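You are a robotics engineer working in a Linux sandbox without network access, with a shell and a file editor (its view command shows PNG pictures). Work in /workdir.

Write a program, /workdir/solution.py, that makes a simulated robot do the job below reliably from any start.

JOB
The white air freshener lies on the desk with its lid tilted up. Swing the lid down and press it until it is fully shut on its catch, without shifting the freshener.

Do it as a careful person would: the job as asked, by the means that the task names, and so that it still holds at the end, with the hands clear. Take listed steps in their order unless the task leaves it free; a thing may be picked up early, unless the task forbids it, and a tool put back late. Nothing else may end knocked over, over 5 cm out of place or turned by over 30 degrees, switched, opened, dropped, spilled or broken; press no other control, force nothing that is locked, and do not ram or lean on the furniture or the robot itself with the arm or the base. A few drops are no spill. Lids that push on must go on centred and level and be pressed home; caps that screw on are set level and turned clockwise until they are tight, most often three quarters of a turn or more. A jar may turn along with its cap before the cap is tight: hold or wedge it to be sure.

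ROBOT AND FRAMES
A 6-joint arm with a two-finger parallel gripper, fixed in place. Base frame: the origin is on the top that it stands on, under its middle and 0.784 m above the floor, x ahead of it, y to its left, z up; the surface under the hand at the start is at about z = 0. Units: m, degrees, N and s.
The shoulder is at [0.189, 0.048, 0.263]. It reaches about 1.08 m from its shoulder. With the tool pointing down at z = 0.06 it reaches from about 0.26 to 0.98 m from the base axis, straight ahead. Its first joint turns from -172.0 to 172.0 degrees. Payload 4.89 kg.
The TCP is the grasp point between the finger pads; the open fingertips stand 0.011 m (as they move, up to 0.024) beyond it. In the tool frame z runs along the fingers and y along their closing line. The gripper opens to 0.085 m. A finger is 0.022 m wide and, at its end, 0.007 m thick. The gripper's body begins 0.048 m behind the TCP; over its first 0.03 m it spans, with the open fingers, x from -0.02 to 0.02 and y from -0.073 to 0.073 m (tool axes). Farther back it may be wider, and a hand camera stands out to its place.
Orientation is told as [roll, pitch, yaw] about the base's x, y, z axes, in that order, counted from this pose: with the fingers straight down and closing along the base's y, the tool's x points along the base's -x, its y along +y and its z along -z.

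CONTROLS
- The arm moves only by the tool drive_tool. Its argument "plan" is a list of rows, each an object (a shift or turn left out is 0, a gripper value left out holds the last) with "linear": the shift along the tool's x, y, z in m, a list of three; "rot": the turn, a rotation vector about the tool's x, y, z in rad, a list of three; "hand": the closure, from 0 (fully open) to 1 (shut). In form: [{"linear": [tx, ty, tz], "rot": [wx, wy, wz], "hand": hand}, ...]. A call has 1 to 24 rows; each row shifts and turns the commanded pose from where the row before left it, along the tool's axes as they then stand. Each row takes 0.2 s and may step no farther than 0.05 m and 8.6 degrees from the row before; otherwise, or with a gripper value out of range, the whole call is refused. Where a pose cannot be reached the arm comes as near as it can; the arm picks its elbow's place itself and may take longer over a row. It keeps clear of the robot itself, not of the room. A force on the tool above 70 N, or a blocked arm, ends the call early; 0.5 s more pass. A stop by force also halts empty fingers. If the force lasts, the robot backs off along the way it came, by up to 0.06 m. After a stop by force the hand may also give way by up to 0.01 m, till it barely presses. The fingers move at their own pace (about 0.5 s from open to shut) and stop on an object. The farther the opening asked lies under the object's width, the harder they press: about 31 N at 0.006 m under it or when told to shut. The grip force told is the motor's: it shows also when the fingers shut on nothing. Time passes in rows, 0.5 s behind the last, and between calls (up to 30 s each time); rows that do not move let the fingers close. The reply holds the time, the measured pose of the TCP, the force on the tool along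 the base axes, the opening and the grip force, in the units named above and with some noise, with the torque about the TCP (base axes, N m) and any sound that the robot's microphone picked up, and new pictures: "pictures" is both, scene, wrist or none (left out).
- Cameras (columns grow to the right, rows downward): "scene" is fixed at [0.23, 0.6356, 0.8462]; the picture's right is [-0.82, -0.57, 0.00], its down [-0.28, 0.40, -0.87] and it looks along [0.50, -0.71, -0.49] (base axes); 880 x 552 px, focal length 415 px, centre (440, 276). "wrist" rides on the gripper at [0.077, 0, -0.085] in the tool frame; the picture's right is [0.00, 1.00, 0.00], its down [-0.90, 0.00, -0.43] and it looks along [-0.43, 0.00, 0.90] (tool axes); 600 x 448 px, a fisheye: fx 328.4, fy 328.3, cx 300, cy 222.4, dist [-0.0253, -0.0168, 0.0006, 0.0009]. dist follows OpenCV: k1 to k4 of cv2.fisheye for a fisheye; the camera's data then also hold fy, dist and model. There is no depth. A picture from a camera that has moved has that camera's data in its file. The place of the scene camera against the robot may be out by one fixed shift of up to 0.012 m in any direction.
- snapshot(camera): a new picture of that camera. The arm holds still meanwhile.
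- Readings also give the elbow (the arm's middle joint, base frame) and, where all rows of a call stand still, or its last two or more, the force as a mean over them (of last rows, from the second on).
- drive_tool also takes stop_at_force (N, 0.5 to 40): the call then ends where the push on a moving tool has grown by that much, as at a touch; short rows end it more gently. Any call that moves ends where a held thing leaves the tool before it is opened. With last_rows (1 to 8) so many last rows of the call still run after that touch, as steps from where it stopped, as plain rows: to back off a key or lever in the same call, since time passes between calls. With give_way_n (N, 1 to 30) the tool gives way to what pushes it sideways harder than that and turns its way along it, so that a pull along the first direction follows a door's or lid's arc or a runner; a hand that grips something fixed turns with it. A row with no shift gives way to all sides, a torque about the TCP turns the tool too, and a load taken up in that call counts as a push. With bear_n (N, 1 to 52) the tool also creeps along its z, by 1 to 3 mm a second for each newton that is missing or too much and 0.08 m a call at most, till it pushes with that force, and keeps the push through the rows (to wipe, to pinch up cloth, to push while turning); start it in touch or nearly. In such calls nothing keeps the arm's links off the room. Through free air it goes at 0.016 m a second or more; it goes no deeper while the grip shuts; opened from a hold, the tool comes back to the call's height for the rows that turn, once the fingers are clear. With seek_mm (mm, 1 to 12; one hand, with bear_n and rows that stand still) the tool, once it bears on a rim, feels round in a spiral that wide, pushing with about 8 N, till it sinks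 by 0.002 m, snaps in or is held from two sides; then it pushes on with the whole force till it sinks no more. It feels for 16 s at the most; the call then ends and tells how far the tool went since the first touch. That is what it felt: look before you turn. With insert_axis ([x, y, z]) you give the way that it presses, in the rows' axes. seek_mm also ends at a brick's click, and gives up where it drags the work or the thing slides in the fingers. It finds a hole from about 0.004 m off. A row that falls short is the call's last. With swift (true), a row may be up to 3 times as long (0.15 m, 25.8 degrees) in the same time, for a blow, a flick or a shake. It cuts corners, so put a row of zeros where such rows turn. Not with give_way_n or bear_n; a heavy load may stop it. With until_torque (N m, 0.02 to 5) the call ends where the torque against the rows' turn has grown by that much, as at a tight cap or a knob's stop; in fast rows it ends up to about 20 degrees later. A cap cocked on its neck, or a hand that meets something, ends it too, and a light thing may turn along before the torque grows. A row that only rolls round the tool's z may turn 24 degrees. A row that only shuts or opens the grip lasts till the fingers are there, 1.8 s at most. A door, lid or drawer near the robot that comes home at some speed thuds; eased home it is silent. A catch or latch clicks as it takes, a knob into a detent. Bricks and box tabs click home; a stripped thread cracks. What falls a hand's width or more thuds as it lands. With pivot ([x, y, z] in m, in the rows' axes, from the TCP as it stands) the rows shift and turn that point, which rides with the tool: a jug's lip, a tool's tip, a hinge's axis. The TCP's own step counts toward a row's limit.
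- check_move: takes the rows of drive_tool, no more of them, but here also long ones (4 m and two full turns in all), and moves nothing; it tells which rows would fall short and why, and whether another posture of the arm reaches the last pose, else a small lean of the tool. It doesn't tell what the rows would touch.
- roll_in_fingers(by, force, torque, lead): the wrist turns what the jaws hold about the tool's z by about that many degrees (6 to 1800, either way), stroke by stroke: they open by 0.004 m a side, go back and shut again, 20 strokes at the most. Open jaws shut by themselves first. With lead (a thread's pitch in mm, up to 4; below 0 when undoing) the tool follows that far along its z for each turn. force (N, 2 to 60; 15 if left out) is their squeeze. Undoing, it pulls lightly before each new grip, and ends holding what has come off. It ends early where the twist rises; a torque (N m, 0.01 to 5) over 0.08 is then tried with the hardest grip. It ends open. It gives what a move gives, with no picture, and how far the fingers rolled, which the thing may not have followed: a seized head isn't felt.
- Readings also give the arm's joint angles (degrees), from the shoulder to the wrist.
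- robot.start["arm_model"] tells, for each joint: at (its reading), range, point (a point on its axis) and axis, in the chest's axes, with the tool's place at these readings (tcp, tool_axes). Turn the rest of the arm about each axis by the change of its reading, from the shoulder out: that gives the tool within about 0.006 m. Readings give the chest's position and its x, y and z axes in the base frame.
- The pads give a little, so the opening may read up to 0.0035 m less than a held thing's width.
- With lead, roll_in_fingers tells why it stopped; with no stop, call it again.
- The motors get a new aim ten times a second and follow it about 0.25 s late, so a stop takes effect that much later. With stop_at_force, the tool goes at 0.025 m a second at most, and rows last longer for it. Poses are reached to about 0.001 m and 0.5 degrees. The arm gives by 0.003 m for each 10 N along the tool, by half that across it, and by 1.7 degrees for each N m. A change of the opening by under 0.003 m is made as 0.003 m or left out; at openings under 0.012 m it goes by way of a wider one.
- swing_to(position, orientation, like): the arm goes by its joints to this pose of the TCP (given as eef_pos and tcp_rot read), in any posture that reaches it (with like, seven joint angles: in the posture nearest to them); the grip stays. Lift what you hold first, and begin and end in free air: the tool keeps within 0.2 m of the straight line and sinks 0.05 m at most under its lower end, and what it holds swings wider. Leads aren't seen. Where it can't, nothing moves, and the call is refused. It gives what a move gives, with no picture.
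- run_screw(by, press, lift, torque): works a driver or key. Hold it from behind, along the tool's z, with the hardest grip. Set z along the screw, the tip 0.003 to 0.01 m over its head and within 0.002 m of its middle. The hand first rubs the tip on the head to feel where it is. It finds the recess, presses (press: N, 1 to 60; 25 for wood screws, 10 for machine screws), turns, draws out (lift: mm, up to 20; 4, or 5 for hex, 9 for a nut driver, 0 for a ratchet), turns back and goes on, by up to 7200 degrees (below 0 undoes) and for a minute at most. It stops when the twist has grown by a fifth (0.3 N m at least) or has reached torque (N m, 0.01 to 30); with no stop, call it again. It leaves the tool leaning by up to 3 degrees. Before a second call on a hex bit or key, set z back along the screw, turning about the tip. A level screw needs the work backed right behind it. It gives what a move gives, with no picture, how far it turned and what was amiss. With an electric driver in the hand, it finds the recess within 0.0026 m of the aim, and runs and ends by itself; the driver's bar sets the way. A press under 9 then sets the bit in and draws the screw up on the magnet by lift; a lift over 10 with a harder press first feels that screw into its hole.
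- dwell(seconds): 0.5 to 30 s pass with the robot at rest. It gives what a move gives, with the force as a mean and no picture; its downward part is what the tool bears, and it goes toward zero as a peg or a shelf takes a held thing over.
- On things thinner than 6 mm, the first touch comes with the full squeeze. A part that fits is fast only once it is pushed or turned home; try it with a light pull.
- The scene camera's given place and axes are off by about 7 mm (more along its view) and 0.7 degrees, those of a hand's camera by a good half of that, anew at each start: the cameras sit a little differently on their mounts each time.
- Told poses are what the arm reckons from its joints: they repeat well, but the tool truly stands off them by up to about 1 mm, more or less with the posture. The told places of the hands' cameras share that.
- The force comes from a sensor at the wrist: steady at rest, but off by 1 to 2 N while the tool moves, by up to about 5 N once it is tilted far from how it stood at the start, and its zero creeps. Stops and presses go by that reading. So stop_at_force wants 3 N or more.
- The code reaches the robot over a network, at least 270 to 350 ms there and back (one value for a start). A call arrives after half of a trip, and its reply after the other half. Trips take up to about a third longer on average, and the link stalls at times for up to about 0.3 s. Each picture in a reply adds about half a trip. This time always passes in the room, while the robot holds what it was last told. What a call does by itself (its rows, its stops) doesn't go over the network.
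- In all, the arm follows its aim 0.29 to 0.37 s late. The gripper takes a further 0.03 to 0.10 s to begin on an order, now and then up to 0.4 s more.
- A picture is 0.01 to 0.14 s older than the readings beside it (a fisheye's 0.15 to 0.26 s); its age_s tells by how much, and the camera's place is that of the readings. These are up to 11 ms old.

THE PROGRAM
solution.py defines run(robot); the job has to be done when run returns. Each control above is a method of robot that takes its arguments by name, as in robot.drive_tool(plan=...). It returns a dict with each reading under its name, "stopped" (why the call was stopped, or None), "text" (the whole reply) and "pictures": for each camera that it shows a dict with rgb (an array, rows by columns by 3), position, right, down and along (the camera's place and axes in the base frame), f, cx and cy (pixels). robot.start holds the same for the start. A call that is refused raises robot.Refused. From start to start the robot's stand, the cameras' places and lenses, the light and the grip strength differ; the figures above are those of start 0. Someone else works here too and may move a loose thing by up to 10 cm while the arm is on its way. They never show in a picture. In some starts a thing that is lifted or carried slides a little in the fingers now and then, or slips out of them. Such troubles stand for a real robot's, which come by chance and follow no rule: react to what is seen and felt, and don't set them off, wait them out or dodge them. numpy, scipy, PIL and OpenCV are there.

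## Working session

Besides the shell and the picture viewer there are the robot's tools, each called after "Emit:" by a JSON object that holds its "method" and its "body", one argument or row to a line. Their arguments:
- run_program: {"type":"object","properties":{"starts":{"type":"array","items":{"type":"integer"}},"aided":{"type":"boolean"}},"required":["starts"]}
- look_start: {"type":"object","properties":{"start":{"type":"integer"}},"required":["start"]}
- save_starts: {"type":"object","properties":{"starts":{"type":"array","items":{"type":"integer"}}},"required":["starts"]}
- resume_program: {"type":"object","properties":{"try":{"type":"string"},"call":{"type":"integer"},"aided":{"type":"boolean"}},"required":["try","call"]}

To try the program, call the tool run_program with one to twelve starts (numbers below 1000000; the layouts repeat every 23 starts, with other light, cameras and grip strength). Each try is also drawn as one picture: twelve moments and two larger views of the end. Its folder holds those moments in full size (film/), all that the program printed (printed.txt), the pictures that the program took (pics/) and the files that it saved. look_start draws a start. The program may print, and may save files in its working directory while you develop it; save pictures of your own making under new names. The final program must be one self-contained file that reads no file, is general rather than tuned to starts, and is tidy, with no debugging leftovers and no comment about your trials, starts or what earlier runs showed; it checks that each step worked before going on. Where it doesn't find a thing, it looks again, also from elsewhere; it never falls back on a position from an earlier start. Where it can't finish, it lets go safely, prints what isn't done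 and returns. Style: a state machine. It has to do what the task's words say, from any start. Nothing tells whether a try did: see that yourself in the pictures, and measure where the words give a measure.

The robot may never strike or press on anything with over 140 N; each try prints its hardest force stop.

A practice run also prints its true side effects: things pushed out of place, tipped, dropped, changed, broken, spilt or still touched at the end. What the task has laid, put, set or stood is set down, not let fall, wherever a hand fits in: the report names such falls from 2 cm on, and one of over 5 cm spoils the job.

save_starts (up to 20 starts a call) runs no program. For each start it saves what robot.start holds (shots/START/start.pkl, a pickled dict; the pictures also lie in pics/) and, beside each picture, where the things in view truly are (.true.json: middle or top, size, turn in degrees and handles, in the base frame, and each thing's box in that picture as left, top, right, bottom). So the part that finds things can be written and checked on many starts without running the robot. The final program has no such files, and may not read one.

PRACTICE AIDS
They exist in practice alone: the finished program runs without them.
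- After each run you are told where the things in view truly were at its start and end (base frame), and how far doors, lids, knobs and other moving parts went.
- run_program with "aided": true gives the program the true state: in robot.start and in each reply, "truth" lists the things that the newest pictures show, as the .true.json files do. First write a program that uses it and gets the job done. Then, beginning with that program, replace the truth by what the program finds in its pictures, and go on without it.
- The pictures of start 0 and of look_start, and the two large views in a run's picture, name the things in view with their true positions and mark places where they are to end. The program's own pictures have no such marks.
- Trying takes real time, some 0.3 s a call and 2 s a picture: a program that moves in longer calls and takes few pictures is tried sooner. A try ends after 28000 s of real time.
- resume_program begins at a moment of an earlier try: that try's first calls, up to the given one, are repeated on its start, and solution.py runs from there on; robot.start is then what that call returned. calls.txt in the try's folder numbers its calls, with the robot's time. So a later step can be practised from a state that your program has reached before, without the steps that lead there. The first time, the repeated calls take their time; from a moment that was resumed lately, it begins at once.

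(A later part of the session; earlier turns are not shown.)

Emit:
{"method": "run_program", "body": {
  "starts": [101,202,303,404,505,606,707,808,909,1010,1111,1212]
}}

```text
start 101: the program ran to its end; ended at 87 s after 25 calls; force stops 0; side effects: none; picture: runs/008_start101/film.png
truly, at the start (base frame, m): air freshener lid middle [0.508, 0.005, 0.163], turned to 92.0 degrees (shut 0.0, open 92.0)
truly, at the end (base frame, m): air freshener lid middle [0.582, -0.036, 0.054], turned to -0.0 degrees (shut 0.0, open 92.0); air freshener middle [0.58, -0.035, 0.034], turned -121.0 degrees; gold candle middle [0.531, -0.182, 0.025], turned -126.0 degrees; socket switch middle [0.526, -0.38, 0.07], turned to -6.0 degrees (shut -6.0, open 6.0); gold candle middle [0.488, -0.344, 0.031], turned -115.0 degrees
truly, parts that move: air freshener lid turns from 0 (shut) to 92 (open) degrees: 92 at the start, -0 to 92 on the way, -0 at the end; socket switch turns from -6 (shut) to 6 (open) degrees: -6 at the start, -6 to -6 on the way, -6 at the end; air freshener lid catch slides from 0 (shut) to 4 (open) mm: -0 at the start, -0 to -0 on the way, -0 at the end; air freshener press arm slides from 0 (shut) to 4 (open) mm: -0 at the start, -0 to -0 on the way, -0 at the end
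  see [0.349 0.365 0.576] (0.85, 92.0, [0.5014, 0.0158, -32.1413]) off None
  see [ 0.537 -0.098  0.424] (0.88, 92.0, [0.4975, 0.0097, -30.4195]) off 7.2
  see [ 0.419 -0.034  0.34 ] (0.85, 92.0, [0.4999, 0.0098, -31.0054]) off 2.3
  see [ 0.541 -0.104  0.424] (0.91, 0.0, [0.4968, 0.0125, -31.075]) off 4.1
  see [ 0.595 -0.137  0.225] (0.93, 0.0, [0.4953, 0.0137, -30.0836]) off 4.1
Pressed with 10 N down to 63.6 mm, with a click.
  feel 0.0761 0.0759 -0.4 True
  feel 0.0661 0.0656 0.77 True
  see [ 0.537 -0.1    0.424] (0.9, 0.0, [0.4963, 0.0127, -31.4983]) off 5.2
The lid is shut on its catch. The freshener is where it was.

start 202: the program ran to its end; ended at 81 s after 23 calls; force stops 0; side effects: none; picture: runs/008_start202/film.png
truly, at the start (base frame, m): air freshener lid middle [0.473, -0.03, 0.163], turned to 92.0 degrees (shut 0.0, open 92.0); toy zebra middle [0.84, 0.101, 0.429], turned -162.0 degrees; tea tin middle [0.841, 0.064, 0.723], turned -127.0 degrees; lid middle [0.852, 0.018, 0.21], turned -125.0 degrees; lid middle [0.841, 0.064, 0.773], turned -127.0 degrees; battery middle [0.603, -0.106, 0.027], turned 149.0 degrees; refill can middle [0.526, -0.06, 0.03], turned -121.0 degrees; battery middle [0.62, -0.116, 0.027], turned 149.0 degrees
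truly, at the end (base frame, m): air freshener lid middle [0.547, -0.072, 0.054], turned to -0.0 degrees (shut 0.0, open 92.0); air freshener middle [0.545, -0.07, 0.034], turned -121.0 degrees; lid middle [0.852, 0.018, 0.21], turned -125.0 degrees; gold candle middle [0.496, -0.217, 0.025], turned -126.0 degrees; toy zebra middle [0.84, 0.101, 0.429], turned -162.0 degrees; small spray bottle trigger middle [0.786, 0.171, 0.18], turned to -0.0 degrees (shut 0.0, open 20.0); small spray bottle middle [0.778, 0.142, 0.112], turned -105.0 degrees; water bottle middle [0.852, 0.018, 0.107], turned -125.0 degrees; socket switch middle [0.491, -0.416, 0.07], turned to -6.0 degrees (shut -6.0, open 6.0); gold candle middle [0.453, -0.379, 0.031], turned -115.0 degrees
truly, parts that move: air freshener lid turns from 0 (shut) to 92 (open) degrees: 92 at the start, -0 to 92 on the way, -0 at the end; small spray bottle trigger turns from 0 (shut) to 20 (open) degrees: -0 at the start, -0 to -0 on the way, -0 at the end; socket switch turns from -6 (shut) to 6 (open) degrees: -6 at the start, -6 to -6 on the way, -6 at the end; air freshener lid catch slides from 0 (shut) to 4 (open) mm: -0 at the start, -0 to -0 on the way, -0 at the end; air freshener press arm slides from 0 (shut) to 4 (open) mm: -0 at the start, -0 to -0 on the way, -0 at the end
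  see [ 0.487 -0.096  0.556] (0.9, 92.0, [0.466, -0.0224, -30.9574]) off None
  see [ 0.506 -0.136  0.424] (0.88, 92.0, [0.4664, -0.024, -30.4875]) off 1.7
  see [ 0.386 -0.066  0.34 ] (0.85, 92.0, [0.4679, -0.0237, -31.502]) off 2.6
  see [ 0.506 -0.138  0.423] (0.93, 0.0, [0.465, -0.0215, -31.0]) off 4.2
  see [ 0.562 -0.17   0.224] (0.92, 0.0, [0.4636, -0.0217, -29.8457]) off 3.1
Pressed with 10 N down to 62.6 mm, with a click.
  feel 0.0751 0.0744 -0.06 True
  feel 0.0651 0.0652 0.34 True
  see [ 0.506 -0.134  0.423] (0.93, 0.0, [0.4646, -0.0211, -31.366]) off 4.0
The lid is shut on its catch. The freshener is where it was.

start 303: the program ran to its end; ended at 79 s after 23 calls; force stops 0; side effects: none; picture: runs/008_start303/film.png
truly, at the start (base frame, m): air freshener lid middle [0.437, -0.065, 0.163], turned to 92.0 degrees (shut 0.0, open 92.0); toy zebra middle [0.805, 0.066, 0.429], turned -162.0 degrees; refill can middle [0.491, -0.096, 0.03], turned -121.0 degrees; air freshener middle [0.51, -0.105, 0.034], turned -121.0 degrees; battery middle [0.568, -0.141, 0.027], turned 149.0 degrees; lid middle [0.817, -0.018, 0.21], turned -125.0 degrees; battery middle [0.584, -0.151, 0.027], turned 149.0 degrees; small spray bottle trigger middle [0.75, 0.136, 0.18], turned to -0.0 degrees (shut 0.0, open 20.0); gold candle middle [0.46, -0.252, 0.025], turned -126.0 degrees; small spray bottle middle [0.742, 0.106, 0.112], turned -105.0 degrees
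truly, at the end (base frame, m): air freshener lid middle [0.512, -0.107, 0.054], turned to -0.0 degrees (shut 0.0, open 92.0); air freshener middle [0.51, -0.105, 0.034], turned -121.0 degrees; lid middle [0.817, -0.018, 0.21], turned -125.0 degrees; gold candle middle [0.46, -0.252, 0.025], turned -126.0 degrees; toy zebra middle [0.805, 0.066, 0.429], turned -162.0 degrees; small spray bottle trigger middle [0.75, 0.136, 0.18], turned to -0.0 degrees (shut 0.0, open 20.0); small spray bottle middle [0.742, 0.106, 0.112], turned -105.0 degrees; water bottle middle [0.817, -0.018, 0.107], turned -125.0 degrees; socket switch middle [0.455, -0.451, 0.07], turned to -6.0 degrees (shut -6.0, open 6.0); gold candle middle [0.417, -0.414, 0.031], turned -115.0 degrees
truly, parts that move: air freshener lid turns from 0 (shut) to 92 (open) degrees: 92 at the start, -0 to 92 on the way, -0 at the end; small spray bottle trigger turns from 0 (shut) to 20 (open) degrees: -0 at the start, -0 to -0 on the way, -0 at the end; socket switch turns from -6 (shut) to 6 (open) degrees: -6 at the start, -6 to -6 on the way, -6 at the end; air freshener lid catch slides from 0 (shut) to 4 (open) mm: -0 at the start, -0 to -0 on the way, -0 at the end; air freshener press arm slides from 0 (shut) to 4 (open) mm: -0 at the start, -0 to -0 on the way, -0 at the end
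  see [ 0.395 -0.049  0.475] (0.9, 92.0, [0.4274, -0.0593, -30.7715]) off None
  see [ 0.468 -0.173  0.423] (0.89, 92.0, [0.4293, -0.0646, -29.5392]) off 5.7
  see [ 0.351 -0.11   0.34 ] (0.87, 92.0, [0.4321, -0.0632, -29.9342]) off 3.1
  see [ 0.475 -0.177  0.424] (0.94, 0.0, [0.428, -0.0618, -30.0466]) off 4.4
  see [ 0.528 -0.209  0.223] (0.92, 0.0, [0.4278, -0.059, -28.9067]) off 6.3
Pressed with 10 N down to 62.6 mm, with a click.
  feel 0.0751 0.0749 -0.37 True
  feel 0.0651 0.0648 0.55 True
  see [ 0.474 -0.171  0.424] (0.93, 0.0, [0.4274, -0.0611, -30.413]) off 7.0
The lid is shut on its catch. The freshener is where it was.

start 404: the program ran to its end; ended at 81 s after 23 calls; force stops 0; side effects: none; picture: runs/008_start404/film.png
truly, at the start (base frame, m): air freshener lid middle [0.473, -0.03, 0.163], turned to 92.0 degrees (shut 0.0, open 92.0); toy zebra middle [0.84, 0.101, 0.429], turned -162.0 degrees; refill can middle [0.526, -0.06, 0.03], turned -121.0 degrees; small spray bottle trigger middle [0.786, 0.171, 0.18], turned to -0.0 degrees (shut 0.0, open 20.0); air freshener middle [0.545, -0.07, 0.034], turned -121.0 degrees; battery middle [0.603, -0.106, 0.027], turned 149.0 degrees; battery middle [0.62, -0.116, 0.027], turned 149.0 degrees; small spray bottle middle [0.778, 0.142, 0.112], turned -105.0 degrees
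truly, at the end (base frame, m): air freshener lid middle [0.547, -0.072, 0.054], turned to -0.0 degrees (shut 0.0, open 92.0); air freshener middle [0.545, -0.07, 0.034], turned -121.0 degrees; gold candle middle [0.496, -0.217, 0.025], turned -126.0 degrees; toy zebra middle [0.84, 0.101, 0.429], turned -162.0 degrees; small spray bottle trigger middle [0.786, 0.171, 0.18], turned to -0.0 degrees (shut 0.0, open 20.0); small spray bottle middle [0.778, 0.142, 0.112], turned -105.0 degrees; water bottle middle [0.852, 0.018, 0.107], turned -125.0 degrees; socket switch middle [0.491, -0.416, 0.07], turned to -6.0 degrees (shut -6.0, open 6.0); gold candle middle [0.453, -0.379, 0.031], turned -115.0 degrees
truly, parts that move: air freshener lid turns from 0 (shut) to 92 (open) degrees: 92 at the start, -0 to 92 on the way, -0 at the end; small spray bottle trigger turns from 0 (shut) to 20 (open) degrees: -0 at the start, -0 to -0 on the way, -0 at the end; socket switch turns from -6 (shut) to 6 (open) degrees: -6 at the start, -6 to -6 on the way, -6 at the end; air freshener lid catch slides from 0 (shut) to 4 (open) mm: -0 at the start, -0 to -0 on the way, -0 at the end; air freshener press arm slides from 0 (shut) to 4 (open) mm: -0 at the start, -0 to -0 on the way, -0 at the end
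  see [0.394 0.057 0.486] (0.91, 92.0, [0.4677, -0.0237, -31.5965]) off None
  see [ 0.506 -0.138  0.424] (0.88, 92.0, [0.4661, -0.0274, -30.011]) off 4.0
  see [ 0.388 -0.07   0.34 ] (0.86, 92.0, [0.4687, -0.027, -30.7442]) off 2.6
  see [ 0.51  -0.139  0.424] (0.92, 0.0, [0.4646, -0.0234, -30.8375]) off 5.5
  see [ 0.562 -0.17   0.223] (0.92, 0.0, [0.4628, -0.0225, -29.7332]) off 4.0
Pressed with 10 N down to 62.5 mm, with a click.
  feel 0.075 0.0746 -0.6 True
  feel 0.065 0.0646 0.08 True
  see [ 0.506 -0.136  0.423] (0.92, 0.0, [0.4641, -0.0237, -30.9779]) off 4.8
The lid is shut on its catch. The freshener is where it was.

start 505: the program ran to its end; ended at 82 s after 23 calls; force stops 0; side effects: none; picture: runs/008_start505/film.png
truly, at the start (base frame, m): air freshener lid middle [0.473, -0.03, 0.163], turned to 92.0 degrees (shut 0.0, open 92.0); toy zebra middle [0.84, 0.101, 0.429], turned -162.0 degrees; lid middle [0.852, 0.018, 0.21], turned -125.0 degrees; tea tin middle [0.841, 0.064, 0.723], turned -127.0 degrees; air freshener lid catch middle [0.633, -0.123, 0.044], slid to -0.0 (shut 0.0, open 0.004); battery middle [0.62, -0.116, 0.027], turned 149.0 degrees; battery middle [0.603, -0.106, 0.027], turned 149.0 degrees; lid middle [0.841, 0.064, 0.773], turned -127.0 degrees; refill can middle [0.526, -0.06, 0.03], turned -121.0 degrees
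truly, at the end (base frame, m): air freshener lid middle [0.547, -0.072, 0.054], turned to -0.0 degrees (shut 0.0, open 92.0); air freshener middle [0.545, -0.07, 0.034], turned -121.0 degrees; lid middle [0.852, 0.018, 0.21], turned -125.0 degrees; gold candle middle [0.496, -0.217, 0.025], turned -126.0 degrees; toy zebra middle [0.84, 0.101, 0.429], turned -162.0 degrees; small spray bottle trigger middle [0.786, 0.171, 0.18], turned to -0.0 degrees (shut 0.0, open 20.0); small spray bottle middle [0.778, 0.142, 0.112], turned -105.0 degrees; water bottle middle [0.852, 0.018, 0.107], turned -125.0 degrees; socket switch middle [0.491, -0.416, 0.07], turned to -6.0 degrees (shut -6.0, open 6.0); gold candle middle [0.453, -0.379, 0.031], turned -115.0 degrees
truly, parts that move: air freshener lid turns from 0 (shut) to 92 (open) degrees: 92 at the start, -0 to 92 on the way, -0 at the end; air freshener lid catch slides from 0 (shut) to 4 (open) mm: -0 at the start, -0 to -0 on the way, -0 at the end; small spray bottle trigger turns from 0 (shut) to 20 (open) degrees: -0 at the start, -0 to -0 on the way, -0 at the end; socket switch turns from -6 (shut) to 6 (open) degrees: -6 at the start, -6 to -6 on the way, -6 at the end; air freshener press arm slides from 0 (shut) to 4 (open) mm: -0 at the start, -0 to -0 on the way, -0 at the end
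  see [ 0.528 -0.137  0.548] (0.9, 92.0, [0.4686, -0.025, -30.4259]) off None
  see [ 0.51  -0.139  0.424] (0.89, 92.0, [0.4689, -0.0222, -30.3231]) off 3.1
  see [ 0.392 -0.066  0.34 ] (0.86, 92.0, [0.471, -0.0225, -31.1333]) off 2.7
  see [ 0.51  -0.137  0.423] (0.93, 0.0, [0.4672, -0.0198, -31.0951]) off 4.7
  see [ 0.565 -0.168  0.224] (0.92, 0.0, [0.4651, -0.02, -30.6625]) off 2.1
Pressed with 10 N down to 62.6 mm, without a click.
  feel 0.0751 0.0745 -0.27 True
  feel 0.0651 0.0652 0.26 True
  see [ 0.507 -0.135  0.424] (0.93, 0.0, [0.4669, -0.0201, -30.9283]) off 1.8
The lid is shut on its catch. The freshener is where it was.

start 606: the program ran to its end; ended at 86 s after 24 calls; force stops 0; side effects: none; picture: runs/008_start606/film.png
truly, at the start (base frame, m): air freshener lid middle [0.473, -0.03, 0.163], turned to 92.0 degrees (shut 0.0, open 92.0)
truly, at the end (base frame, m): air freshener lid middle [0.547, -0.072, 0.054], turned to -0.0 degrees (shut 0.0, open 92.0); air freshener middle [0.545, -0.07, 0.034], turned -121.0 degrees; gold candle middle [0.496, -0.217, 0.025], turned -126.0 degrees; socket switch middle [0.491, -0.416, 0.07], turned to -6.0 degrees (shut -6.0, open 6.0); gold candle middle [0.453, -0.379, 0.031], turned -115.0 degrees
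truly, parts that move: air freshener lid turns from 0 (shut) to 92 (open) degrees: 92 at the start, -0 to 92 on the way, -0 at the end; socket switch turns from -6 (shut) to 6 (open) degrees: -6 at the start, -6 to -6 on the way, -6 at the end; air freshener lid catch slides from 0 (shut) to 4 (open) mm: -0 at the start, -0 to -0 on the way, -0 at the end; air freshener press arm slides from 0 (shut) to 4 (open) mm: -0 at the start, -0 to -0 on the way, -0 at the end
  see [0.359 0.259 0.535] (0.86, 92.0, [0.4629, -0.0303, -32.1008]) off None
  see [ 0.501 -0.146  0.424] (0.88, 92.0, [0.4675, -0.0323, -30.2446]) off 8.5
  see [ 0.389 -0.075  0.34 ] (0.85, 92.0, [0.4724, -0.0349, -30.4815]) off 5.5
  see [ 0.514 -0.149  0.423] (0.93, 0.0, [0.4656, -0.0288, -30.8644]) off 9.1
  see [ 0.561 -0.177  0.224] (0.9, 0.0, [0.4649, -0.025, -29.7636]) off 7.1
Pressed with 10 N down to 62.1 mm, with a click.
  feel 0.0746 0.0743 -0.58 True
  feel 0.0646 0.0653 -0.03 True
  see [ 0.507 -0.138  0.424] (0.92, 0.0, [0.4653, -0.029, -31.0564]) off 7.9
The lid is shut on its catch. The freshener is where it was.

start 707: the program ran to its end; ended at 82 s after 23 calls; force stops 0; side effects: none; picture: runs/008_start707/film.png
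truly, at the start (base frame, m): air freshener lid middle [0.473, -0.03, 0.163], turned to 92.0 degrees (shut 0.0, open 92.0); socket switch middle [0.491, -0.416, 0.07], turned to -6.0 degrees (shut -6.0, open 6.0); gold candle middle [0.453, -0.379, 0.031], turned -115.0 degrees; toy tiger middle [0.353, -0.422, 0.017], turned 114.0 degrees; gold candle middle [0.496, -0.217, 0.025], turned -126.0 degrees; artificial flower pot middle [0.169, -0.487, 0.093], turned -149.0 degrees
truly, at the end (base frame, m): air freshener lid middle [0.547, -0.072, 0.054], turned to -0.0 degrees (shut 0.0, open 92.0); air freshener middle [0.545, -0.07, 0.034], turned -121.0 degrees; gold candle middle [0.496, -0.217, 0.025], turned -126.0 degrees; socket switch middle [0.491, -0.416, 0.07], turned to -6.0 degrees (shut -6.0, open 6.0); gold candle middle [0.453, -0.379, 0.031], turned -115.0 degrees
truly, parts that move: air freshener lid turns from 0 (shut) to 92 (open) degrees: 92 at the start, -0 to 92 on the way, -0 at the end; socket switch turns from -6 (shut) to 6 (open) degrees: -6 at the start, -6 to -6 on the way, -6 at the end; air freshener lid catch slides from 0 (shut) to 4 (open) mm: -0 at the start, -0 to -0 on the way, -0 at the end; air freshener press arm slides from 0 (shut) to 4 (open) mm: -0 at the start, -0 to -0 on the way, -0 at the end
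  see [ 0.336 -0.378  0.481] (0.87, 92.0, [0.4602, -0.0294, -29.2163]) off None
  see [ 0.503 -0.141  0.424] (0.9, 92.0, [0.4675, -0.0257, -30.2676]) off 8.2
  see [ 0.388 -0.069  0.341] (0.87, 92.0, [0.4691, -0.0247, -30.6752]) off 1.8
  see [ 0.509 -0.138  0.423] (0.95, 0.0, [0.4659, -0.0245, -30.3451]) off 3.2
  see [ 0.564 -0.171  0.225] (0.91, 0.0, [0.4633, -0.0232, -29.5813]) off 3.8
Pressed with 10 N down to 63.1 mm, with a click.
  feel 0.0756 0.0749 0.08 True
  feel 0.0656 0.0656 -0.04 True
  see [ 0.507 -0.137  0.424] (0.94, 0.0, [0.465, -0.024, -30.7468]) off 4.2
The lid is shut on its catch. The freshener is where it was.

start 808: the program ran to its end; ended at 81 s after 24 calls; force stops 0; side effects: none; picture: runs/008_start808/film.png
truly, at the start (base frame, m): air freshener lid middle [0.508, 0.006, 0.163], turned to 92.0 degrees (shut 0.0, open 92.0); refill can middle [0.561, -0.025, 0.03], turned -121.0 degrees; air freshener lid catch middle [0.668, -0.087, 0.044], slid to -0.0 (shut 0.0, open 0.004); gold candle middle [0.531, -0.182, 0.025], turned -126.0 degrees
truly, at the end (base frame, m): air freshener lid middle [0.582, -0.036, 0.054], turned to -0.0 degrees (shut 0.0, open 92.0); air freshener middle [0.58, -0.035, 0.034], turned -121.0 degrees; gold candle middle [0.531, -0.182, 0.025], turned -126.0 degrees; socket switch middle [0.526, -0.38, 0.07], turned to -6.0 degrees (shut -6.0, open 6.0); gold candle middle [0.488, -0.344, 0.031], turned -115.0 degrees
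truly, parts that move: air freshener lid turns from 0 (shut) to 92 (open) degrees: 92 at the start, -0 to 92 on the way, -0 at the end; air freshener lid catch slides from 0 (shut) to 4 (open) mm: -0 at the start, -0 to -0 on the way, -0 at the end; socket switch turns from -6 (shut) to 6 (open) degrees: -6 at the start, -6 to -6 on the way, -6 at the end; air freshener press arm slides from 0 (shut) to 4 (open) mm: -0 at the start, -0 to -0 on the way, -0 at the end
  see [ 0.441 -0.086  0.548] (0.89, 92.0, [0.5016, 0.0117, -31.0687]) off None
  see [ 0.541 -0.103  0.423] (0.9, 92.0, [0.5028, 0.0085, -30.4132]) off 3.4
  see [ 0.424 -0.035  0.34 ] (0.82, 92.0, [0.5053, 0.0074, -31.0914]) off 3.3
  see [ 0.546 -0.107  0.424] (0.93, 0.0, [0.5013, 0.0118, -31.0725]) off 5.9
  see [ 0.597 -0.136  0.223] (0.94, 0.0, [0.5004, 0.0124, -30.2584]) off 3.0
Pressed with 10 N down to 62.4 mm, with a click.
  feel 0.0749 0.0741 -0.21 True
  feel 0.0649 0.0656 0.38 True
  see [ 0.543 -0.1    0.424] (0.93, 0.0, [0.5008, 0.0119, -31.3909]) off 4.1
The lid is shut on its catch. The freshener is where it was.

start 909: the program ran to its end; ended at 79 s after 23 calls; force stops 0; side effects: none; picture: runs/008_start909/film.png
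truly, at the start (base frame, m): air freshener lid middle [0.473, -0.03, 0.163], turned to 92.0 degrees (shut 0.0, open 92.0); refill can middle [0.526, -0.06, 0.03], turned -121.0 degrees; air freshener middle [0.545, -0.07, 0.034], turned -121.0 degrees; gold candle middle [0.496, -0.217, 0.025], turned -126.0 degrees; battery middle [0.603, -0.106, 0.027], turned 149.0 degrees; battery middle [0.62, -0.116, 0.027], turned 149.0 degrees
truly, at the end (base frame, m): air freshener lid middle [0.547, -0.072, 0.054], turned to -0.0 degrees (shut 0.0, open 92.0); air freshener middle [0.545, -0.07, 0.034], turned -121.0 degrees; gold candle middle [0.496, -0.217, 0.025], turned -126.0 degrees; socket switch middle [0.491, -0.416, 0.07], turned to -6.0 degrees (shut -6.0, open 6.0); gold candle middle [0.453, -0.379, 0.031], turned -115.0 degrees
truly, parts that move: air freshener lid turns from 0 (shut) to 92 (open) degrees: 92 at the start, -0 to 92 on the way, -0 at the end; socket switch turns from -6 (shut) to 6 (open) degrees: -6 at the start, -6 to -6 on the way, -6 at the end; air freshener lid catch slides from 0 (shut) to 4 (open) mm: -0 at the start, -0 to -0 on the way, -0 at the end; air freshener press arm slides from 0 (shut) to 4 (open) mm: -0 at the start, -0 to -0 on the way, -0 at the end
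  see [ 0.361 -0.088  0.483] (0.89, 92.0, [0.4619, -0.0199, -30.392]) off None
  see [ 0.504 -0.133  0.424] (0.88, 92.0, [0.4615, -0.023, -30.1927]) off 3.1
  see [ 0.384 -0.066  0.34 ] (0.85, 92.0, [0.4602, -0.0203, -30.8025]) off 3.1
  see [ 0.502 -0.134  0.424] (0.92, 0.0, [0.4604, -0.0216, -30.3718]) off 1.4
  see [ 0.56  -0.168  0.223] (0.88, 0.0, [0.459, -0.0253, -29.4194]) off 3.9
Pressed with 10 N down to 63.1 mm, with a click.
  feel 0.0756 0.0753 -0.72 True
  feel 0.0656 0.0657 0.02 True
  see [ 0.502 -0.138  0.423] (0.9, 0.0, [0.46, -0.022, -30.6846]) off 3.4
The lid is shut on its catch. The freshener is where it was.

start 1010: the program ran to its end; ended at 80 s after 23 calls; force stops 0; side effects: none; picture: runs/008_start1010/film.png
truly, at the start (base frame, m): air freshener lid middle [0.473, -0.03, 0.163], turned to 92.0 degrees (shut 0.0, open 92.0); refill can middle [0.526, -0.06, 0.03], turned -121.0 degrees; air freshener middle [0.545, -0.07, 0.034], turned -121.0 degrees; battery middle [0.603, -0.106, 0.027], turned 149.0 degrees; battery middle [0.62, -0.116, 0.027], turned 149.0 degrees
truly, at the end (base frame, m): air freshener lid middle [0.547, -0.072, 0.054], turned to -0.0 degrees (shut 0.0, open 92.0); air freshener middle [0.545, -0.07, 0.034], turned -121.0 degrees; gold candle middle [0.496, -0.217, 0.025], turned -126.0 degrees; socket switch middle [0.491, -0.416, 0.07], turned to -6.0 degrees (shut -6.0, open 6.0); gold candle middle [0.453, -0.379, 0.031], turned -115.0 degrees
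truly, parts that move: air freshener lid turns from 0 (shut) to 92 (open) degrees: 92 at the start, -0 to 92 on the way, -0 at the end; socket switch turns from -6 (shut) to 6 (open) degrees: -6 at the start, -6 to -6 on the way, -6 at the end; air freshener lid catch slides from 0 (shut) to 4 (open) mm: -0 at the start, -0 to -0 on the way, -0 at the end; air freshener press arm slides from 0 (shut) to 4 (open) mm: -0 at the start, -0 to -0 on the way, -0 at the end
  see [0.396 0.039 0.491] (0.9, 92.0, [0.4661, -0.0176, -30.8612]) off None
  see [ 0.506 -0.131  0.424] (0.88, 92.0, [0.4599, -0.0236, -29.812]) off 8.7
  see [ 0.382 -0.067  0.34 ] (0.86, 92.0, [0.461, -0.0212, -30.3277]) off 2.7
  see [ 0.503 -0.134  0.424] (0.92, 0.0, [0.4592, -0.0218, -30.1621]) off 1.9
  see [ 0.56  -0.168  0.225] (0.91, 0.0, [0.4579, -0.0221, -29.3176]) off 2.1
Pressed with 10 N down to 63.4 mm, with a click.
  feel 0.0759 0.0754 -0.2 True
  feel 0.0659 0.0658 0.13 True
  see [ 0.502 -0.135  0.423] (0.91, 0.0, [0.4587, -0.021, -30.6772]) off 3.1
The lid is shut on its catch. The freshener is where it was.

start 1111: the program ran to its end; ended at 78 s after 23 calls; force stops 0; side effects: none; picture: runs/008_start1111/film.png
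truly, at the start (base frame, m): air freshener lid middle [0.437, -0.065, 0.163], turned to 92.0 degrees (shut 0.0, open 92.0); refill can middle [0.491, -0.096, 0.03], turned -121.0 degrees; toy zebra middle [0.805, 0.066, 0.429], turned -162.0 degrees; air freshener middle [0.51, -0.105, 0.034], turned -121.0 degrees; small spray bottle trigger middle [0.75, 0.136, 0.18], turned to -0.0 degrees (shut 0.0, open 20.0)
truly, at the end (base frame, m): air freshener lid middle [0.512, -0.107, 0.054], turned to -0.0 degrees (shut 0.0, open 92.0); air freshener middle [0.51, -0.105, 0.034], turned -121.0 degrees; gold candle middle [0.46, -0.252, 0.025], turned -126.0 degrees; toy zebra middle [0.805, 0.066, 0.429], turned -162.0 degrees; small spray bottle trigger middle [0.75, 0.136, 0.18], turned to -0.0 degrees (shut 0.0, open 20.0); small spray bottle middle [0.742, 0.106, 0.112], turned -105.0 degrees; socket switch middle [0.455, -0.451, 0.07], turned to -6.0 degrees (shut -6.0, open 6.0); gold candle middle [0.417, -0.414, 0.031], turned -115.0 degrees
truly, parts that move: air freshener lid turns from 0 (shut) to 92 (open) degrees: 92 at the start, -0 to 92 on the way, -0 at the end; small spray bottle trigger turns from 0 (shut) to 20 (open) degrees: -0 at the start, -0 to -0 on the way, -0 at the end; socket switch turns from -6 (shut) to 6 (open) degrees: -6 at the start, -6 to -6 on the way, -6 at the end; air freshener lid catch slides from 0 (shut) to 4 (open) mm: -0 at the start, -0 to 1.8 on the way, 1.8 at the end; air freshener press arm slides from 0 (shut) to 4 (open) mm: -0 at the start, -0 to -0 on the way, -0 at the end
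  see [0.31  0.031 0.501] (0.87, 92.0, [0.4244, -0.0503, -31.1756]) off None
  see [ 0.464 -0.165  0.424] (0.89, 92.0, [0.4248, -0.0586, -30.574]) off 8.3
  see [ 0.346 -0.101  0.341] (0.87, 92.0, [0.4242, -0.0573, -30.9674]) off 1.4
  see [ 0.465 -0.17   0.424] (0.94, 0.0, [0.4236, -0.0571, -30.7544]) off 0.9
  see [ 0.521 -0.204  0.224] (0.91, 0.0, [0.426, -0.0574, -30.3729]) off 3.1
Pressed with 10 N down to 63.8 mm, with a click.
  feel 0.0763 0.0756 0.02 True
  feel 0.0663 0.0663 0.47 True
  see [ 0.468 -0.171  0.424] (0.93, 0.0, [0.4233, -0.0569, -31.0249]) off 4.0
The lid is shut on its catch. The freshener is where it was.

start 1212: the program ran to its end; ended at 82 s after 23 calls; force stops 0; side effects: none; picture: runs/008_start1212/film.png
truly, at the start (base frame, m): air freshener lid middle [0.473, -0.03, 0.163], turned to 92.0 degrees (shut 0.0, open 92.0); socket switch middle [0.491, -0.416, 0.07], turned to -6.0 degrees (shut -6.0, open 6.0); air freshener lid catch middle [0.633, -0.123, 0.044], slid to -0.0 (shut 0.0, open 0.004); gold candle middle [0.496, -0.217, 0.025], turned -126.0 degrees; battery middle [0.62, -0.116, 0.027], turned 149.0 degrees
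truly, at the end (base frame, m): air freshener lid middle [0.547, -0.072, 0.054], turned to -0.0 degrees (shut 0.0, open 92.0); air freshener middle [0.545, -0.07, 0.034], turned -121.0 degrees; lid middle [0.852, 0.018, 0.21], turned -125.0 degrees; gold candle middle [0.496, -0.217, 0.025], turned -126.0 degrees; toy zebra middle [0.84, 0.101, 0.429], turned -162.0 degrees; small spray bottle trigger middle [0.786, 0.171, 0.18], turned to -0.0 degrees (shut 0.0, open 20.0); small spray bottle middle [0.778, 0.142, 0.112], turned -105.0 degrees; water bottle middle [0.852, 0.018, 0.107], turned -125.0 degrees; socket switch middle [0.491, -0.416, 0.07], turned to -6.0 degrees (shut -6.0, open 6.0); gold candle middle [0.453, -0.379, 0.031], turned -115.0 degrees
truly, parts that move: air freshener lid turns from 0 (shut) to 92 (open) degrees: 92 at the start, -0 to 92 on the way, -0 at the end; socket switch turns from -6 (shut) to 6 (open) degrees: -6 at the start, -6 to -6 on the way, -6 at the end; air freshener lid catch slides from 0 (shut) to 4 (open) mm: -0 at the start, -0 to -0 on the way, -0 at the end; small spray bottle trigger turns from 0 (shut) to 20 (open) degrees: -0 at the start, -0 to -0 on the way, -0 at the end; air freshener press arm slides from 0 (shut) to 4 (open) mm: -0 at the start, -0 to -0 on the way, -0 at the end
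  see [ 0.496 -0.266  0.533] (0.9, 92.0, [0.465, -0.0227, -30.2384]) off None
  see [ 0.507 -0.136  0.424] (0.9, 92.0, [0.4632, -0.0226, -30.2374]) off 1.8
  see [ 0.387 -0.065  0.341] (0.86, 92.0, [0.4616, -0.0204, -30.7975]) off 2.7
  see [ 0.502 -0.135  0.423] (0.93, 0.0, [0.4623, -0.0215, -30.3917]) off 1.4
  see [ 0.563 -0.167  0.224] (0.91, 0.0, [0.4626, -0.023, -29.9058]) off 1.5
Pressed with 10 N down to 62.4 mm, with a click.
  feel 0.0749 0.0742 -0.84 True
  feel 0.0649 0.0651 -0.4 True
  see [ 0.505 -0.136  0.424] (0.92, 0.0, [0.4616, -0.0205, -30.92]) off 2.7
The lid is shut on its catch. The freshener is where it was.
```

```bash
cd /workdir && cat runs/008_start1111/calls.txt; ls runs/008_start1111/pics runs/008_start1111/film; cat shots/0/pics/*wrist.true.json 2>/dev/null | head -80; cat > solution.py <<'E'
def run(robot):
    print(robot.start['text'])
    r=robot.snapshot(camera='wrist')
    for t in r['truth']:
        if 'freshener' in str(t): print(t)
E
```

```text
1 0.2 s snapshot
2 4.8 s drive_tool
3 13.8 s drive_tool
4 15.0 s drive_tool
5 15.3 s snapshot
6 25.3 s drive_tool
7 25.6 s snapshot
8 35.8 s drive_tool
9 38.6 s drive_tool
10 41.4 s drive_tool
11 45.1 s drive_tool
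12 45.5 s snapshot
13 55.2 s drive_tool
14 55.6 s snapshot
15 58.4 s drive_tool
16 63.0 s drive_tool
17 65.5 s drive_tool
18 67.3 s dwell
19 69.3 s drive_tool
20 71.1 s dwell
21 74.1 s drive_tool
22 77.8 s drive_tool
23 78.1 s snapshot
runs/008_start1111/film:
00_0s.png
01_14s.png
02_25s.png
03_25s.png
04_36s.png
05_41s.png
06_55s.png
07_63s.png
08_69s.png
09_69s.png
10_78s.png
11_78s.png

runs/008_start1111/pics:
000_scene.json
000_scene.png
000_wrist.json
000_wrist.png
001_wrist.json
001_wrist.png
006_wrist.json
006_wrist.png
009_wrist.json
009_wrist.png
016_wrist.json
016_wrist.png
019_wrist.json
019_wrist.png
031_wrist.json
031_wrist.png
{"time_s": 0.0, "things": [{"name": "air freshener lid", "centre": [0.508, 0.006, 0.163], "handles": [[0.502, 0.007, 0.256]], "moves": "turns", "axis": [-0.51, -0.86, -0.02], "pivot": [0.501, 0.012, 0.068], "now": 92.0, "shut_open": [0.0, 92.0], "box": [506, 214, 594, 310]}, {"name": "socket switch", "centre": [0.526, -0.38, 0.07], "handles": [[0.523, -0.377, 0.055], [0.525, -0.379, 0.086]], "moves": "turns", "axis": [-0.71, -0.71, 0.0], "pivot": [0.527, -0.381, 0.07], "now": -6.0, "shut_open": [-6.0, 6.0], "box": [326, 222, 338, 246]}, {"name": "toy tiger", "centre": [0.389, -0.387, 0.017], "size": [0.14, 0.035, 0.06], "yaw": 114.0, "tilt": 87, "foot_top_z": [-0.002, 0.036], "box": [284, 117, 371, 164]}, {"name": "artificial flower pot", "centre": [0.204, -0.451, 0.093], "size": [0.278, 0.215, 0.326], "yaw": -149.0, "tilt": 84, "foot_top_z": [-0.032, 0.218], "box": [126, -56, 419, 148]}, {"name": "gold candle", "centre": [0.488, -0.344, 0.031], "size": [0.051, 0.051, 0.062], "yaw": -115.0, "tilt": 0, "foot_top_z": [0.0, 0.062], "box": [336, 183, 372, 224]}]}
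```

View /workdir/runs/008_start1111/film.png

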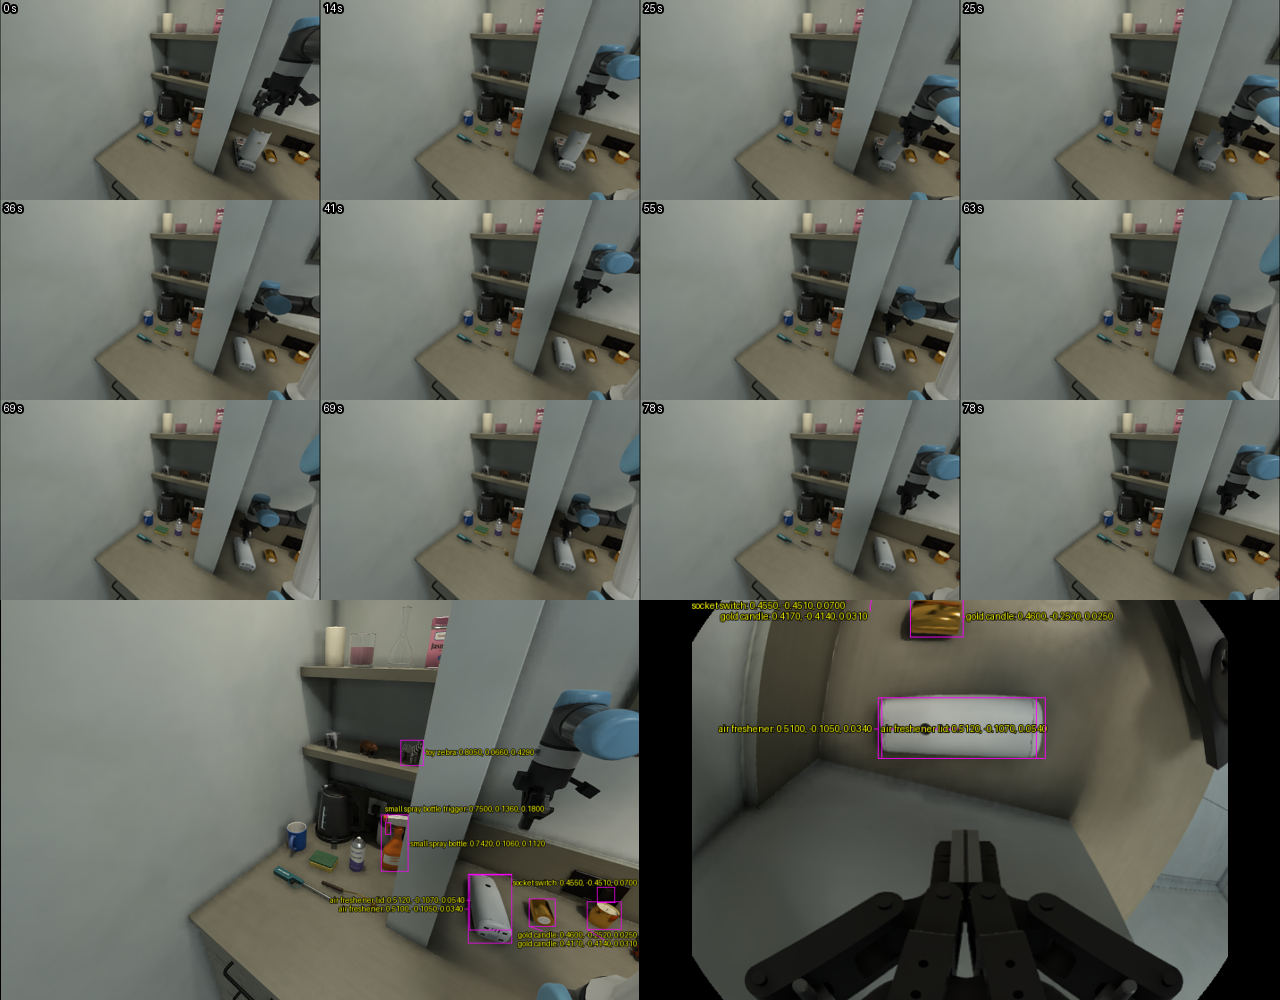

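Emit:
{"method": "resume_program", "body": {
  "try": "008_start1111",
  "call": 8,
  "aided": true
}}

```text
start 1111: the program ran to its end; ended at 36 s after 1 calls; force stops 0; side effects: none; picture: runs/009_start1111/film.png
truly, at the start (base frame, m): air freshener lid middle [0.437, -0.065, 0.163], turned to 92.0 degrees (shut 0.0, open 92.0); refill can middle [0.491, -0.096, 0.03], turned -121.0 degrees; toy zebra middle [0.805, 0.066, 0.429], turned -162.0 degrees; air freshener middle [0.51, -0.105, 0.034], turned -121.0 degrees; small spray bottle trigger middle [0.75, 0.136, 0.18], turned to -0.0 degrees (shut 0.0, open 20.0)
truly, at the end (base frame, m): air freshener lid middle [0.512, -0.107, 0.056], turned to 1.0 degrees (shut 0.0, open 92.0); air freshener middle [0.51, -0.105, 0.034], turned -121.0 degrees; gold candle middle [0.46, -0.252, 0.025], turned -126.0 degrees; small spray bottle middle [0.742, 0.106, 0.112], turned -105.0 degrees; small spray bottle trigger middle [0.75, 0.136, 0.18], turned to -0.0 degrees (shut 0.0, open 20.0); gold candle middle [0.417, -0.414, 0.031], turned -115.0 degrees; socket switch middle [0.455, -0.451, 0.07], turned to -6.0 degrees (shut -6.0, open 6.0); mug middle [0.87, 0.064, 0.048], turned 175.0 degrees; toy zebra middle [0.805, 0.066, 0.429], turned -162.0 degrees; refill can middle [0.757, 0.233, 0.071], turned -125.0 degrees
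truly, parts that move: air freshener lid turns from 0 (shut) to 92 (open) degrees: 92 at the start, 1 to 92 on the way, 1 at the end; small spray bottle trigger turns from 0 (shut) to 20 (open) degrees: -0 at the start, -0 to -0 on the way, -0 at the end; socket switch turns from -6 (shut) to 6 (open) degrees: -6 at the start, -6 to -6 on the way, -6 at the end
time: 35.8
eef_pos: [0.5479, -0.1308, 0.1716]
tcp_rot: [0.0, -0.3, 59.1]
force: [-0.3, -0.7, 0.4]
ft_torque: [0.08, -0.02, 0.0]
finger_gap: 0.0
grip_force: 19.8
joint angles: [-30.5, 13.1, 0.0, 119.1, 132.1, 89.7, -89.6]
elbow: [0.1472, -0.043, 0.6771]
joints allow a turn about the tool's z of: [260.0, -80.0]
chest position: [0.0, 0.0001, 0.263]
chest axes: [[1.0, 0.0, 0.0], [0.0, 1.0, 0.0], [0.0, 0.0, 1.0]]
{'name': 'air freshener lid', 'centre': [0.512, -0.107, 0.056], 'handles': [[0.592, -0.155, 0.061]], 'moves': 'turns', 'axis': [-0.51, -0.86, -0.02], 'pivot': [0.43, -0.059, 0.068], 'now': 1.0, 'shut_open': [0.0, 92.0]}
{'name': 'air freshener', 'centre': [0.51, -0.105, 0.034], 'size': [0.083, 0.068, 0.212], 'yaw': -121.0, 'tilt': 90, 'foot_top_z': [-0.001, 0.069]}
```

Emit:
{"method": "resume_program", "body": {
  "try": "008_start1111",
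  "call": 16,
  "aided": true
}}

```text
start 1111: the program ran to its end; ended at 64 s after 1 calls; force stops 0; side effects: freshener cover is still touched; picture: runs/010_start1111/film.png
truly, at the start (base frame, m): air freshener lid middle [0.437, -0.065, 0.163], turned to 92.0 degrees (shut 0.0, open 92.0); refill can middle [0.491, -0.096, 0.03], turned -121.0 degrees; toy zebra middle [0.805, 0.066, 0.429], turned -162.0 degrees; air freshener middle [0.51, -0.105, 0.034], turned -121.0 degrees; small spray bottle trigger middle [0.75, 0.136, 0.18], turned to -0.0 degrees (shut 0.0, open 20.0)
truly, at the end (base frame, m): air freshener lid middle [0.512, -0.107, 0.054], turned to -0.0 degrees (shut 0.0, open 92.0); air freshener lid catch middle [0.597, -0.158, 0.044], slid to -0.0 (shut 0.0, open 0.004); air freshener middle [0.51, -0.105, 0.034], turned -121.0 degrees; gold candle middle [0.46, -0.252, 0.025], turned -126.0 degrees; small spray bottle middle [0.742, 0.106, 0.112], turned -105.0 degrees; gold candle middle [0.417, -0.414, 0.031], turned -115.0 degrees; socket switch middle [0.455, -0.451, 0.07], turned to -6.0 degrees (shut -6.0, open 6.0); small spray bottle trigger middle [0.75, 0.136, 0.18], turned to -0.0 degrees (shut 0.0, open 20.0); mug middle [0.87, 0.064, 0.048], turned 175.0 degrees; refill can middle [0.757, 0.233, 0.071], turned -125.0 degrees
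truly, parts that move: air freshener lid turns from 0 (shut) to 92 (open) degrees: 92 at the start, -0 to 92 on the way, -0 at the end; small spray bottle trigger turns from 0 (shut) to 20 (open) degrees: -0 at the start, -0 to -0 on the way, -0 at the end; air freshener lid catch slides from 0 (shut) to 4 (open) mm: 1.8 at the start, -0 to 1.8 on the way, -0 at the end; air freshener press arm slides from 0 (shut) to 4 (open) mm: -0 at the start, -0 to -0 on the way, -0 at the end; socket switch turns from -6 (shut) to 6 (open) degrees: -6 at the start, -6 to -6 on the way, -6 at the end
time: 63.0
eef_pos: [0.5641, -0.1383, 0.0877]
tcp_rot: [-0.1, -0.1, 59.6]
force: [0.1, -0.4, 1.7]
ft_torque: [0.05, -0.02, 0.0]
finger_gap: 0.0
grip_force: 19.8
joint angles: [-30.2, 24.7, 0.0, 119.9, 144.7, 89.9, -89.8]
elbow: [0.2172, -0.083, 0.6491]
joints allow a turn about the tool's z of: [260.0, -80.0]
chest position: [0.0, 0.0001, 0.263]
chest axes: [[1.0, 0.0, 0.0], [0.0, 1.0, 0.0], [0.0, 0.0, 1.0]]
heard: click
stopped in row 19: the force on the tool changed by as much as was asked; the commanded pose now lies on the row's line, as far along as the tool got
{'name': 'air freshener lid', 'centre': [0.512, -0.107, 0.054], 'handles': [[0.592, -0.155, 0.058]], 'moves': 'turns', 'axis': [-0.51, -0.86, -0.02], 'pivot': [0.43, -0.059, 0.068], 'now': -0.0, 'shut_open': [0.0, 92.0]}
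{'name': 'air freshener lid catch', 'centre': [0.597, -0.158, 0.044], 'handles': [[0.604, -0.162, 0.044]], 'moves': 'slides', 'axis': [-0.86, 0.51, 0.0], 'now': -0.0, 'shut_open': [0.0, 0.004]}
{'name': 'air freshener', 'centre': [0.51, -0.105, 0.034], 'size': [0.083, 0.068, 0.212], 'yaw': -121.0, 'tilt': 90, 'foot_top_z': [-0.001, 0.069]}
```

Emit:
{"method": "resume_program", "body": {
  "try": "008_start505",
  "call": 8,
  "aided": true
}}

```text
start 505: the program ran to its end; ended at 39 s after 1 calls; force stops 0; side effects: none; picture: runs/011_start505/film.png
truly, at the start (base frame, m): air freshener lid middle [0.473, -0.03, 0.163], turned to 92.0 degrees (shut 0.0, open 92.0); toy zebra middle [0.84, 0.101, 0.429], turned -162.0 degrees; lid middle [0.852, 0.018, 0.21], turned -125.0 degrees; tea tin middle [0.841, 0.064, 0.723], turned -127.0 degrees; air freshener lid catch middle [0.633, -0.123, 0.044], slid to -0.0 (shut 0.0, open 0.004); battery middle [0.62, -0.116, 0.027], turned 149.0 degrees; battery middle [0.603, -0.106, 0.027], turned 149.0 degrees; lid middle [0.841, 0.064, 0.773], turned -127.0 degrees; refill can middle [0.526, -0.06, 0.03], turned -121.0 degrees
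truly, at the end (base frame, m): air freshener lid middle [0.547, -0.072, 0.054], turned to -0.0 degrees (shut 0.0, open 92.0); air freshener lid catch middle [0.633, -0.123, 0.044], slid to -0.0 (shut 0.0, open 0.004); air freshener middle [0.545, -0.07, 0.034], turned -121.0 degrees; refill can middle [0.526, -0.06, 0.03], turned -121.0 degrees; gold candle middle [0.496, -0.217, 0.025], turned -126.0 degrees; lid middle [0.852, 0.018, 0.21], turned -125.0 degrees; water bottle middle [0.852, 0.018, 0.107], turned -125.0 degrees; small spray bottle middle [0.778, 0.142, 0.112], turned -105.0 degrees; small spray bottle trigger middle [0.786, 0.171, 0.18], turned to -0.0 degrees (shut 0.0, open 20.0); gold candle middle [0.453, -0.379, 0.031], turned -115.0 degrees; socket switch middle [0.491, -0.416, 0.07], turned to -6.0 degrees (shut -6.0, open 6.0); mug middle [0.905, 0.099, 0.048], turned 175.0 degrees; toy zebra middle [0.84, 0.101, 0.429], turned -162.0 degrees; toy tiger middle [0.353, -0.422, 0.017], turned 114.0 degrees; refill can middle [0.792, 0.269, 0.071], turned -125.0 degrees
truly, parts that move: air freshener lid turns from 0 (shut) to 92 (open) degrees: 92 at the start, -0 to 92 on the way, -0 at the end; air freshener lid catch slides from 0 (shut) to 4 (open) mm: -0 at the start, -0 to -0 on the way, -0 at the end; small spray bottle trigger turns from 0 (shut) to 20 (open) degrees: -0 at the start, -0 to -0 on the way, -0 at the end; socket switch turns from -6 (shut) to 6 (open) degrees: -6 at the start, -6 to -6 on the way, -6 at the end
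time: 38.5
eef_pos: [0.5938, -0.0979, 0.1721]
tcp_rot: [0.3, 0.3, 58.8]
force: [-0.2, 0.0, 0.6]
ft_torque: [0.02, -0.02, 0.01]
finger_gap: 0.0
grip_force: 23.6
joint angles: [-24.6, 17.6, 0.0, 112.8, 130.0, 90.2, -83.4]
elbow: [0.1798, -0.0471, 0.6681]
joints allow a turn about the tool's z of: [250.0, -90.0]
chest position: [0.0001, 0.0002, 0.2631]
chest axes: [[1.0, 0.0, 0.0], [0.0, 1.0, 0.0], [0.0, 0.0, 1.0]]
heard: click
{'name': 'air freshener lid', 'centre': [0.547, -0.072, 0.054], 'handles': [[0.627, -0.12, 0.058]], 'moves': 'turns', 'axis': [-0.51, -0.86, -0.02], 'pivot': [0.465, -0.023, 0.068], 'now': -0.0, 'shut_open': [0.0, 92.0]}
{'name': 'air freshener lid catch', 'centre': [0.633, -0.123, 0.044], 'handles': [[0.639, -0.127, 0.044]], 'moves': 'slides', 'axis': [-0.86, 0.51, 0.0], 'now': -0.0, 'shut_open': [0.0, 0.004]}
{'name': 'air freshener', 'centre': [0.545, -0.07, 0.034], 'size': [0.083, 0.068, 0.212], 'yaw': -121.0, 'tilt': 90, 'foot_top_z': [-0.001, 0.069]}
```

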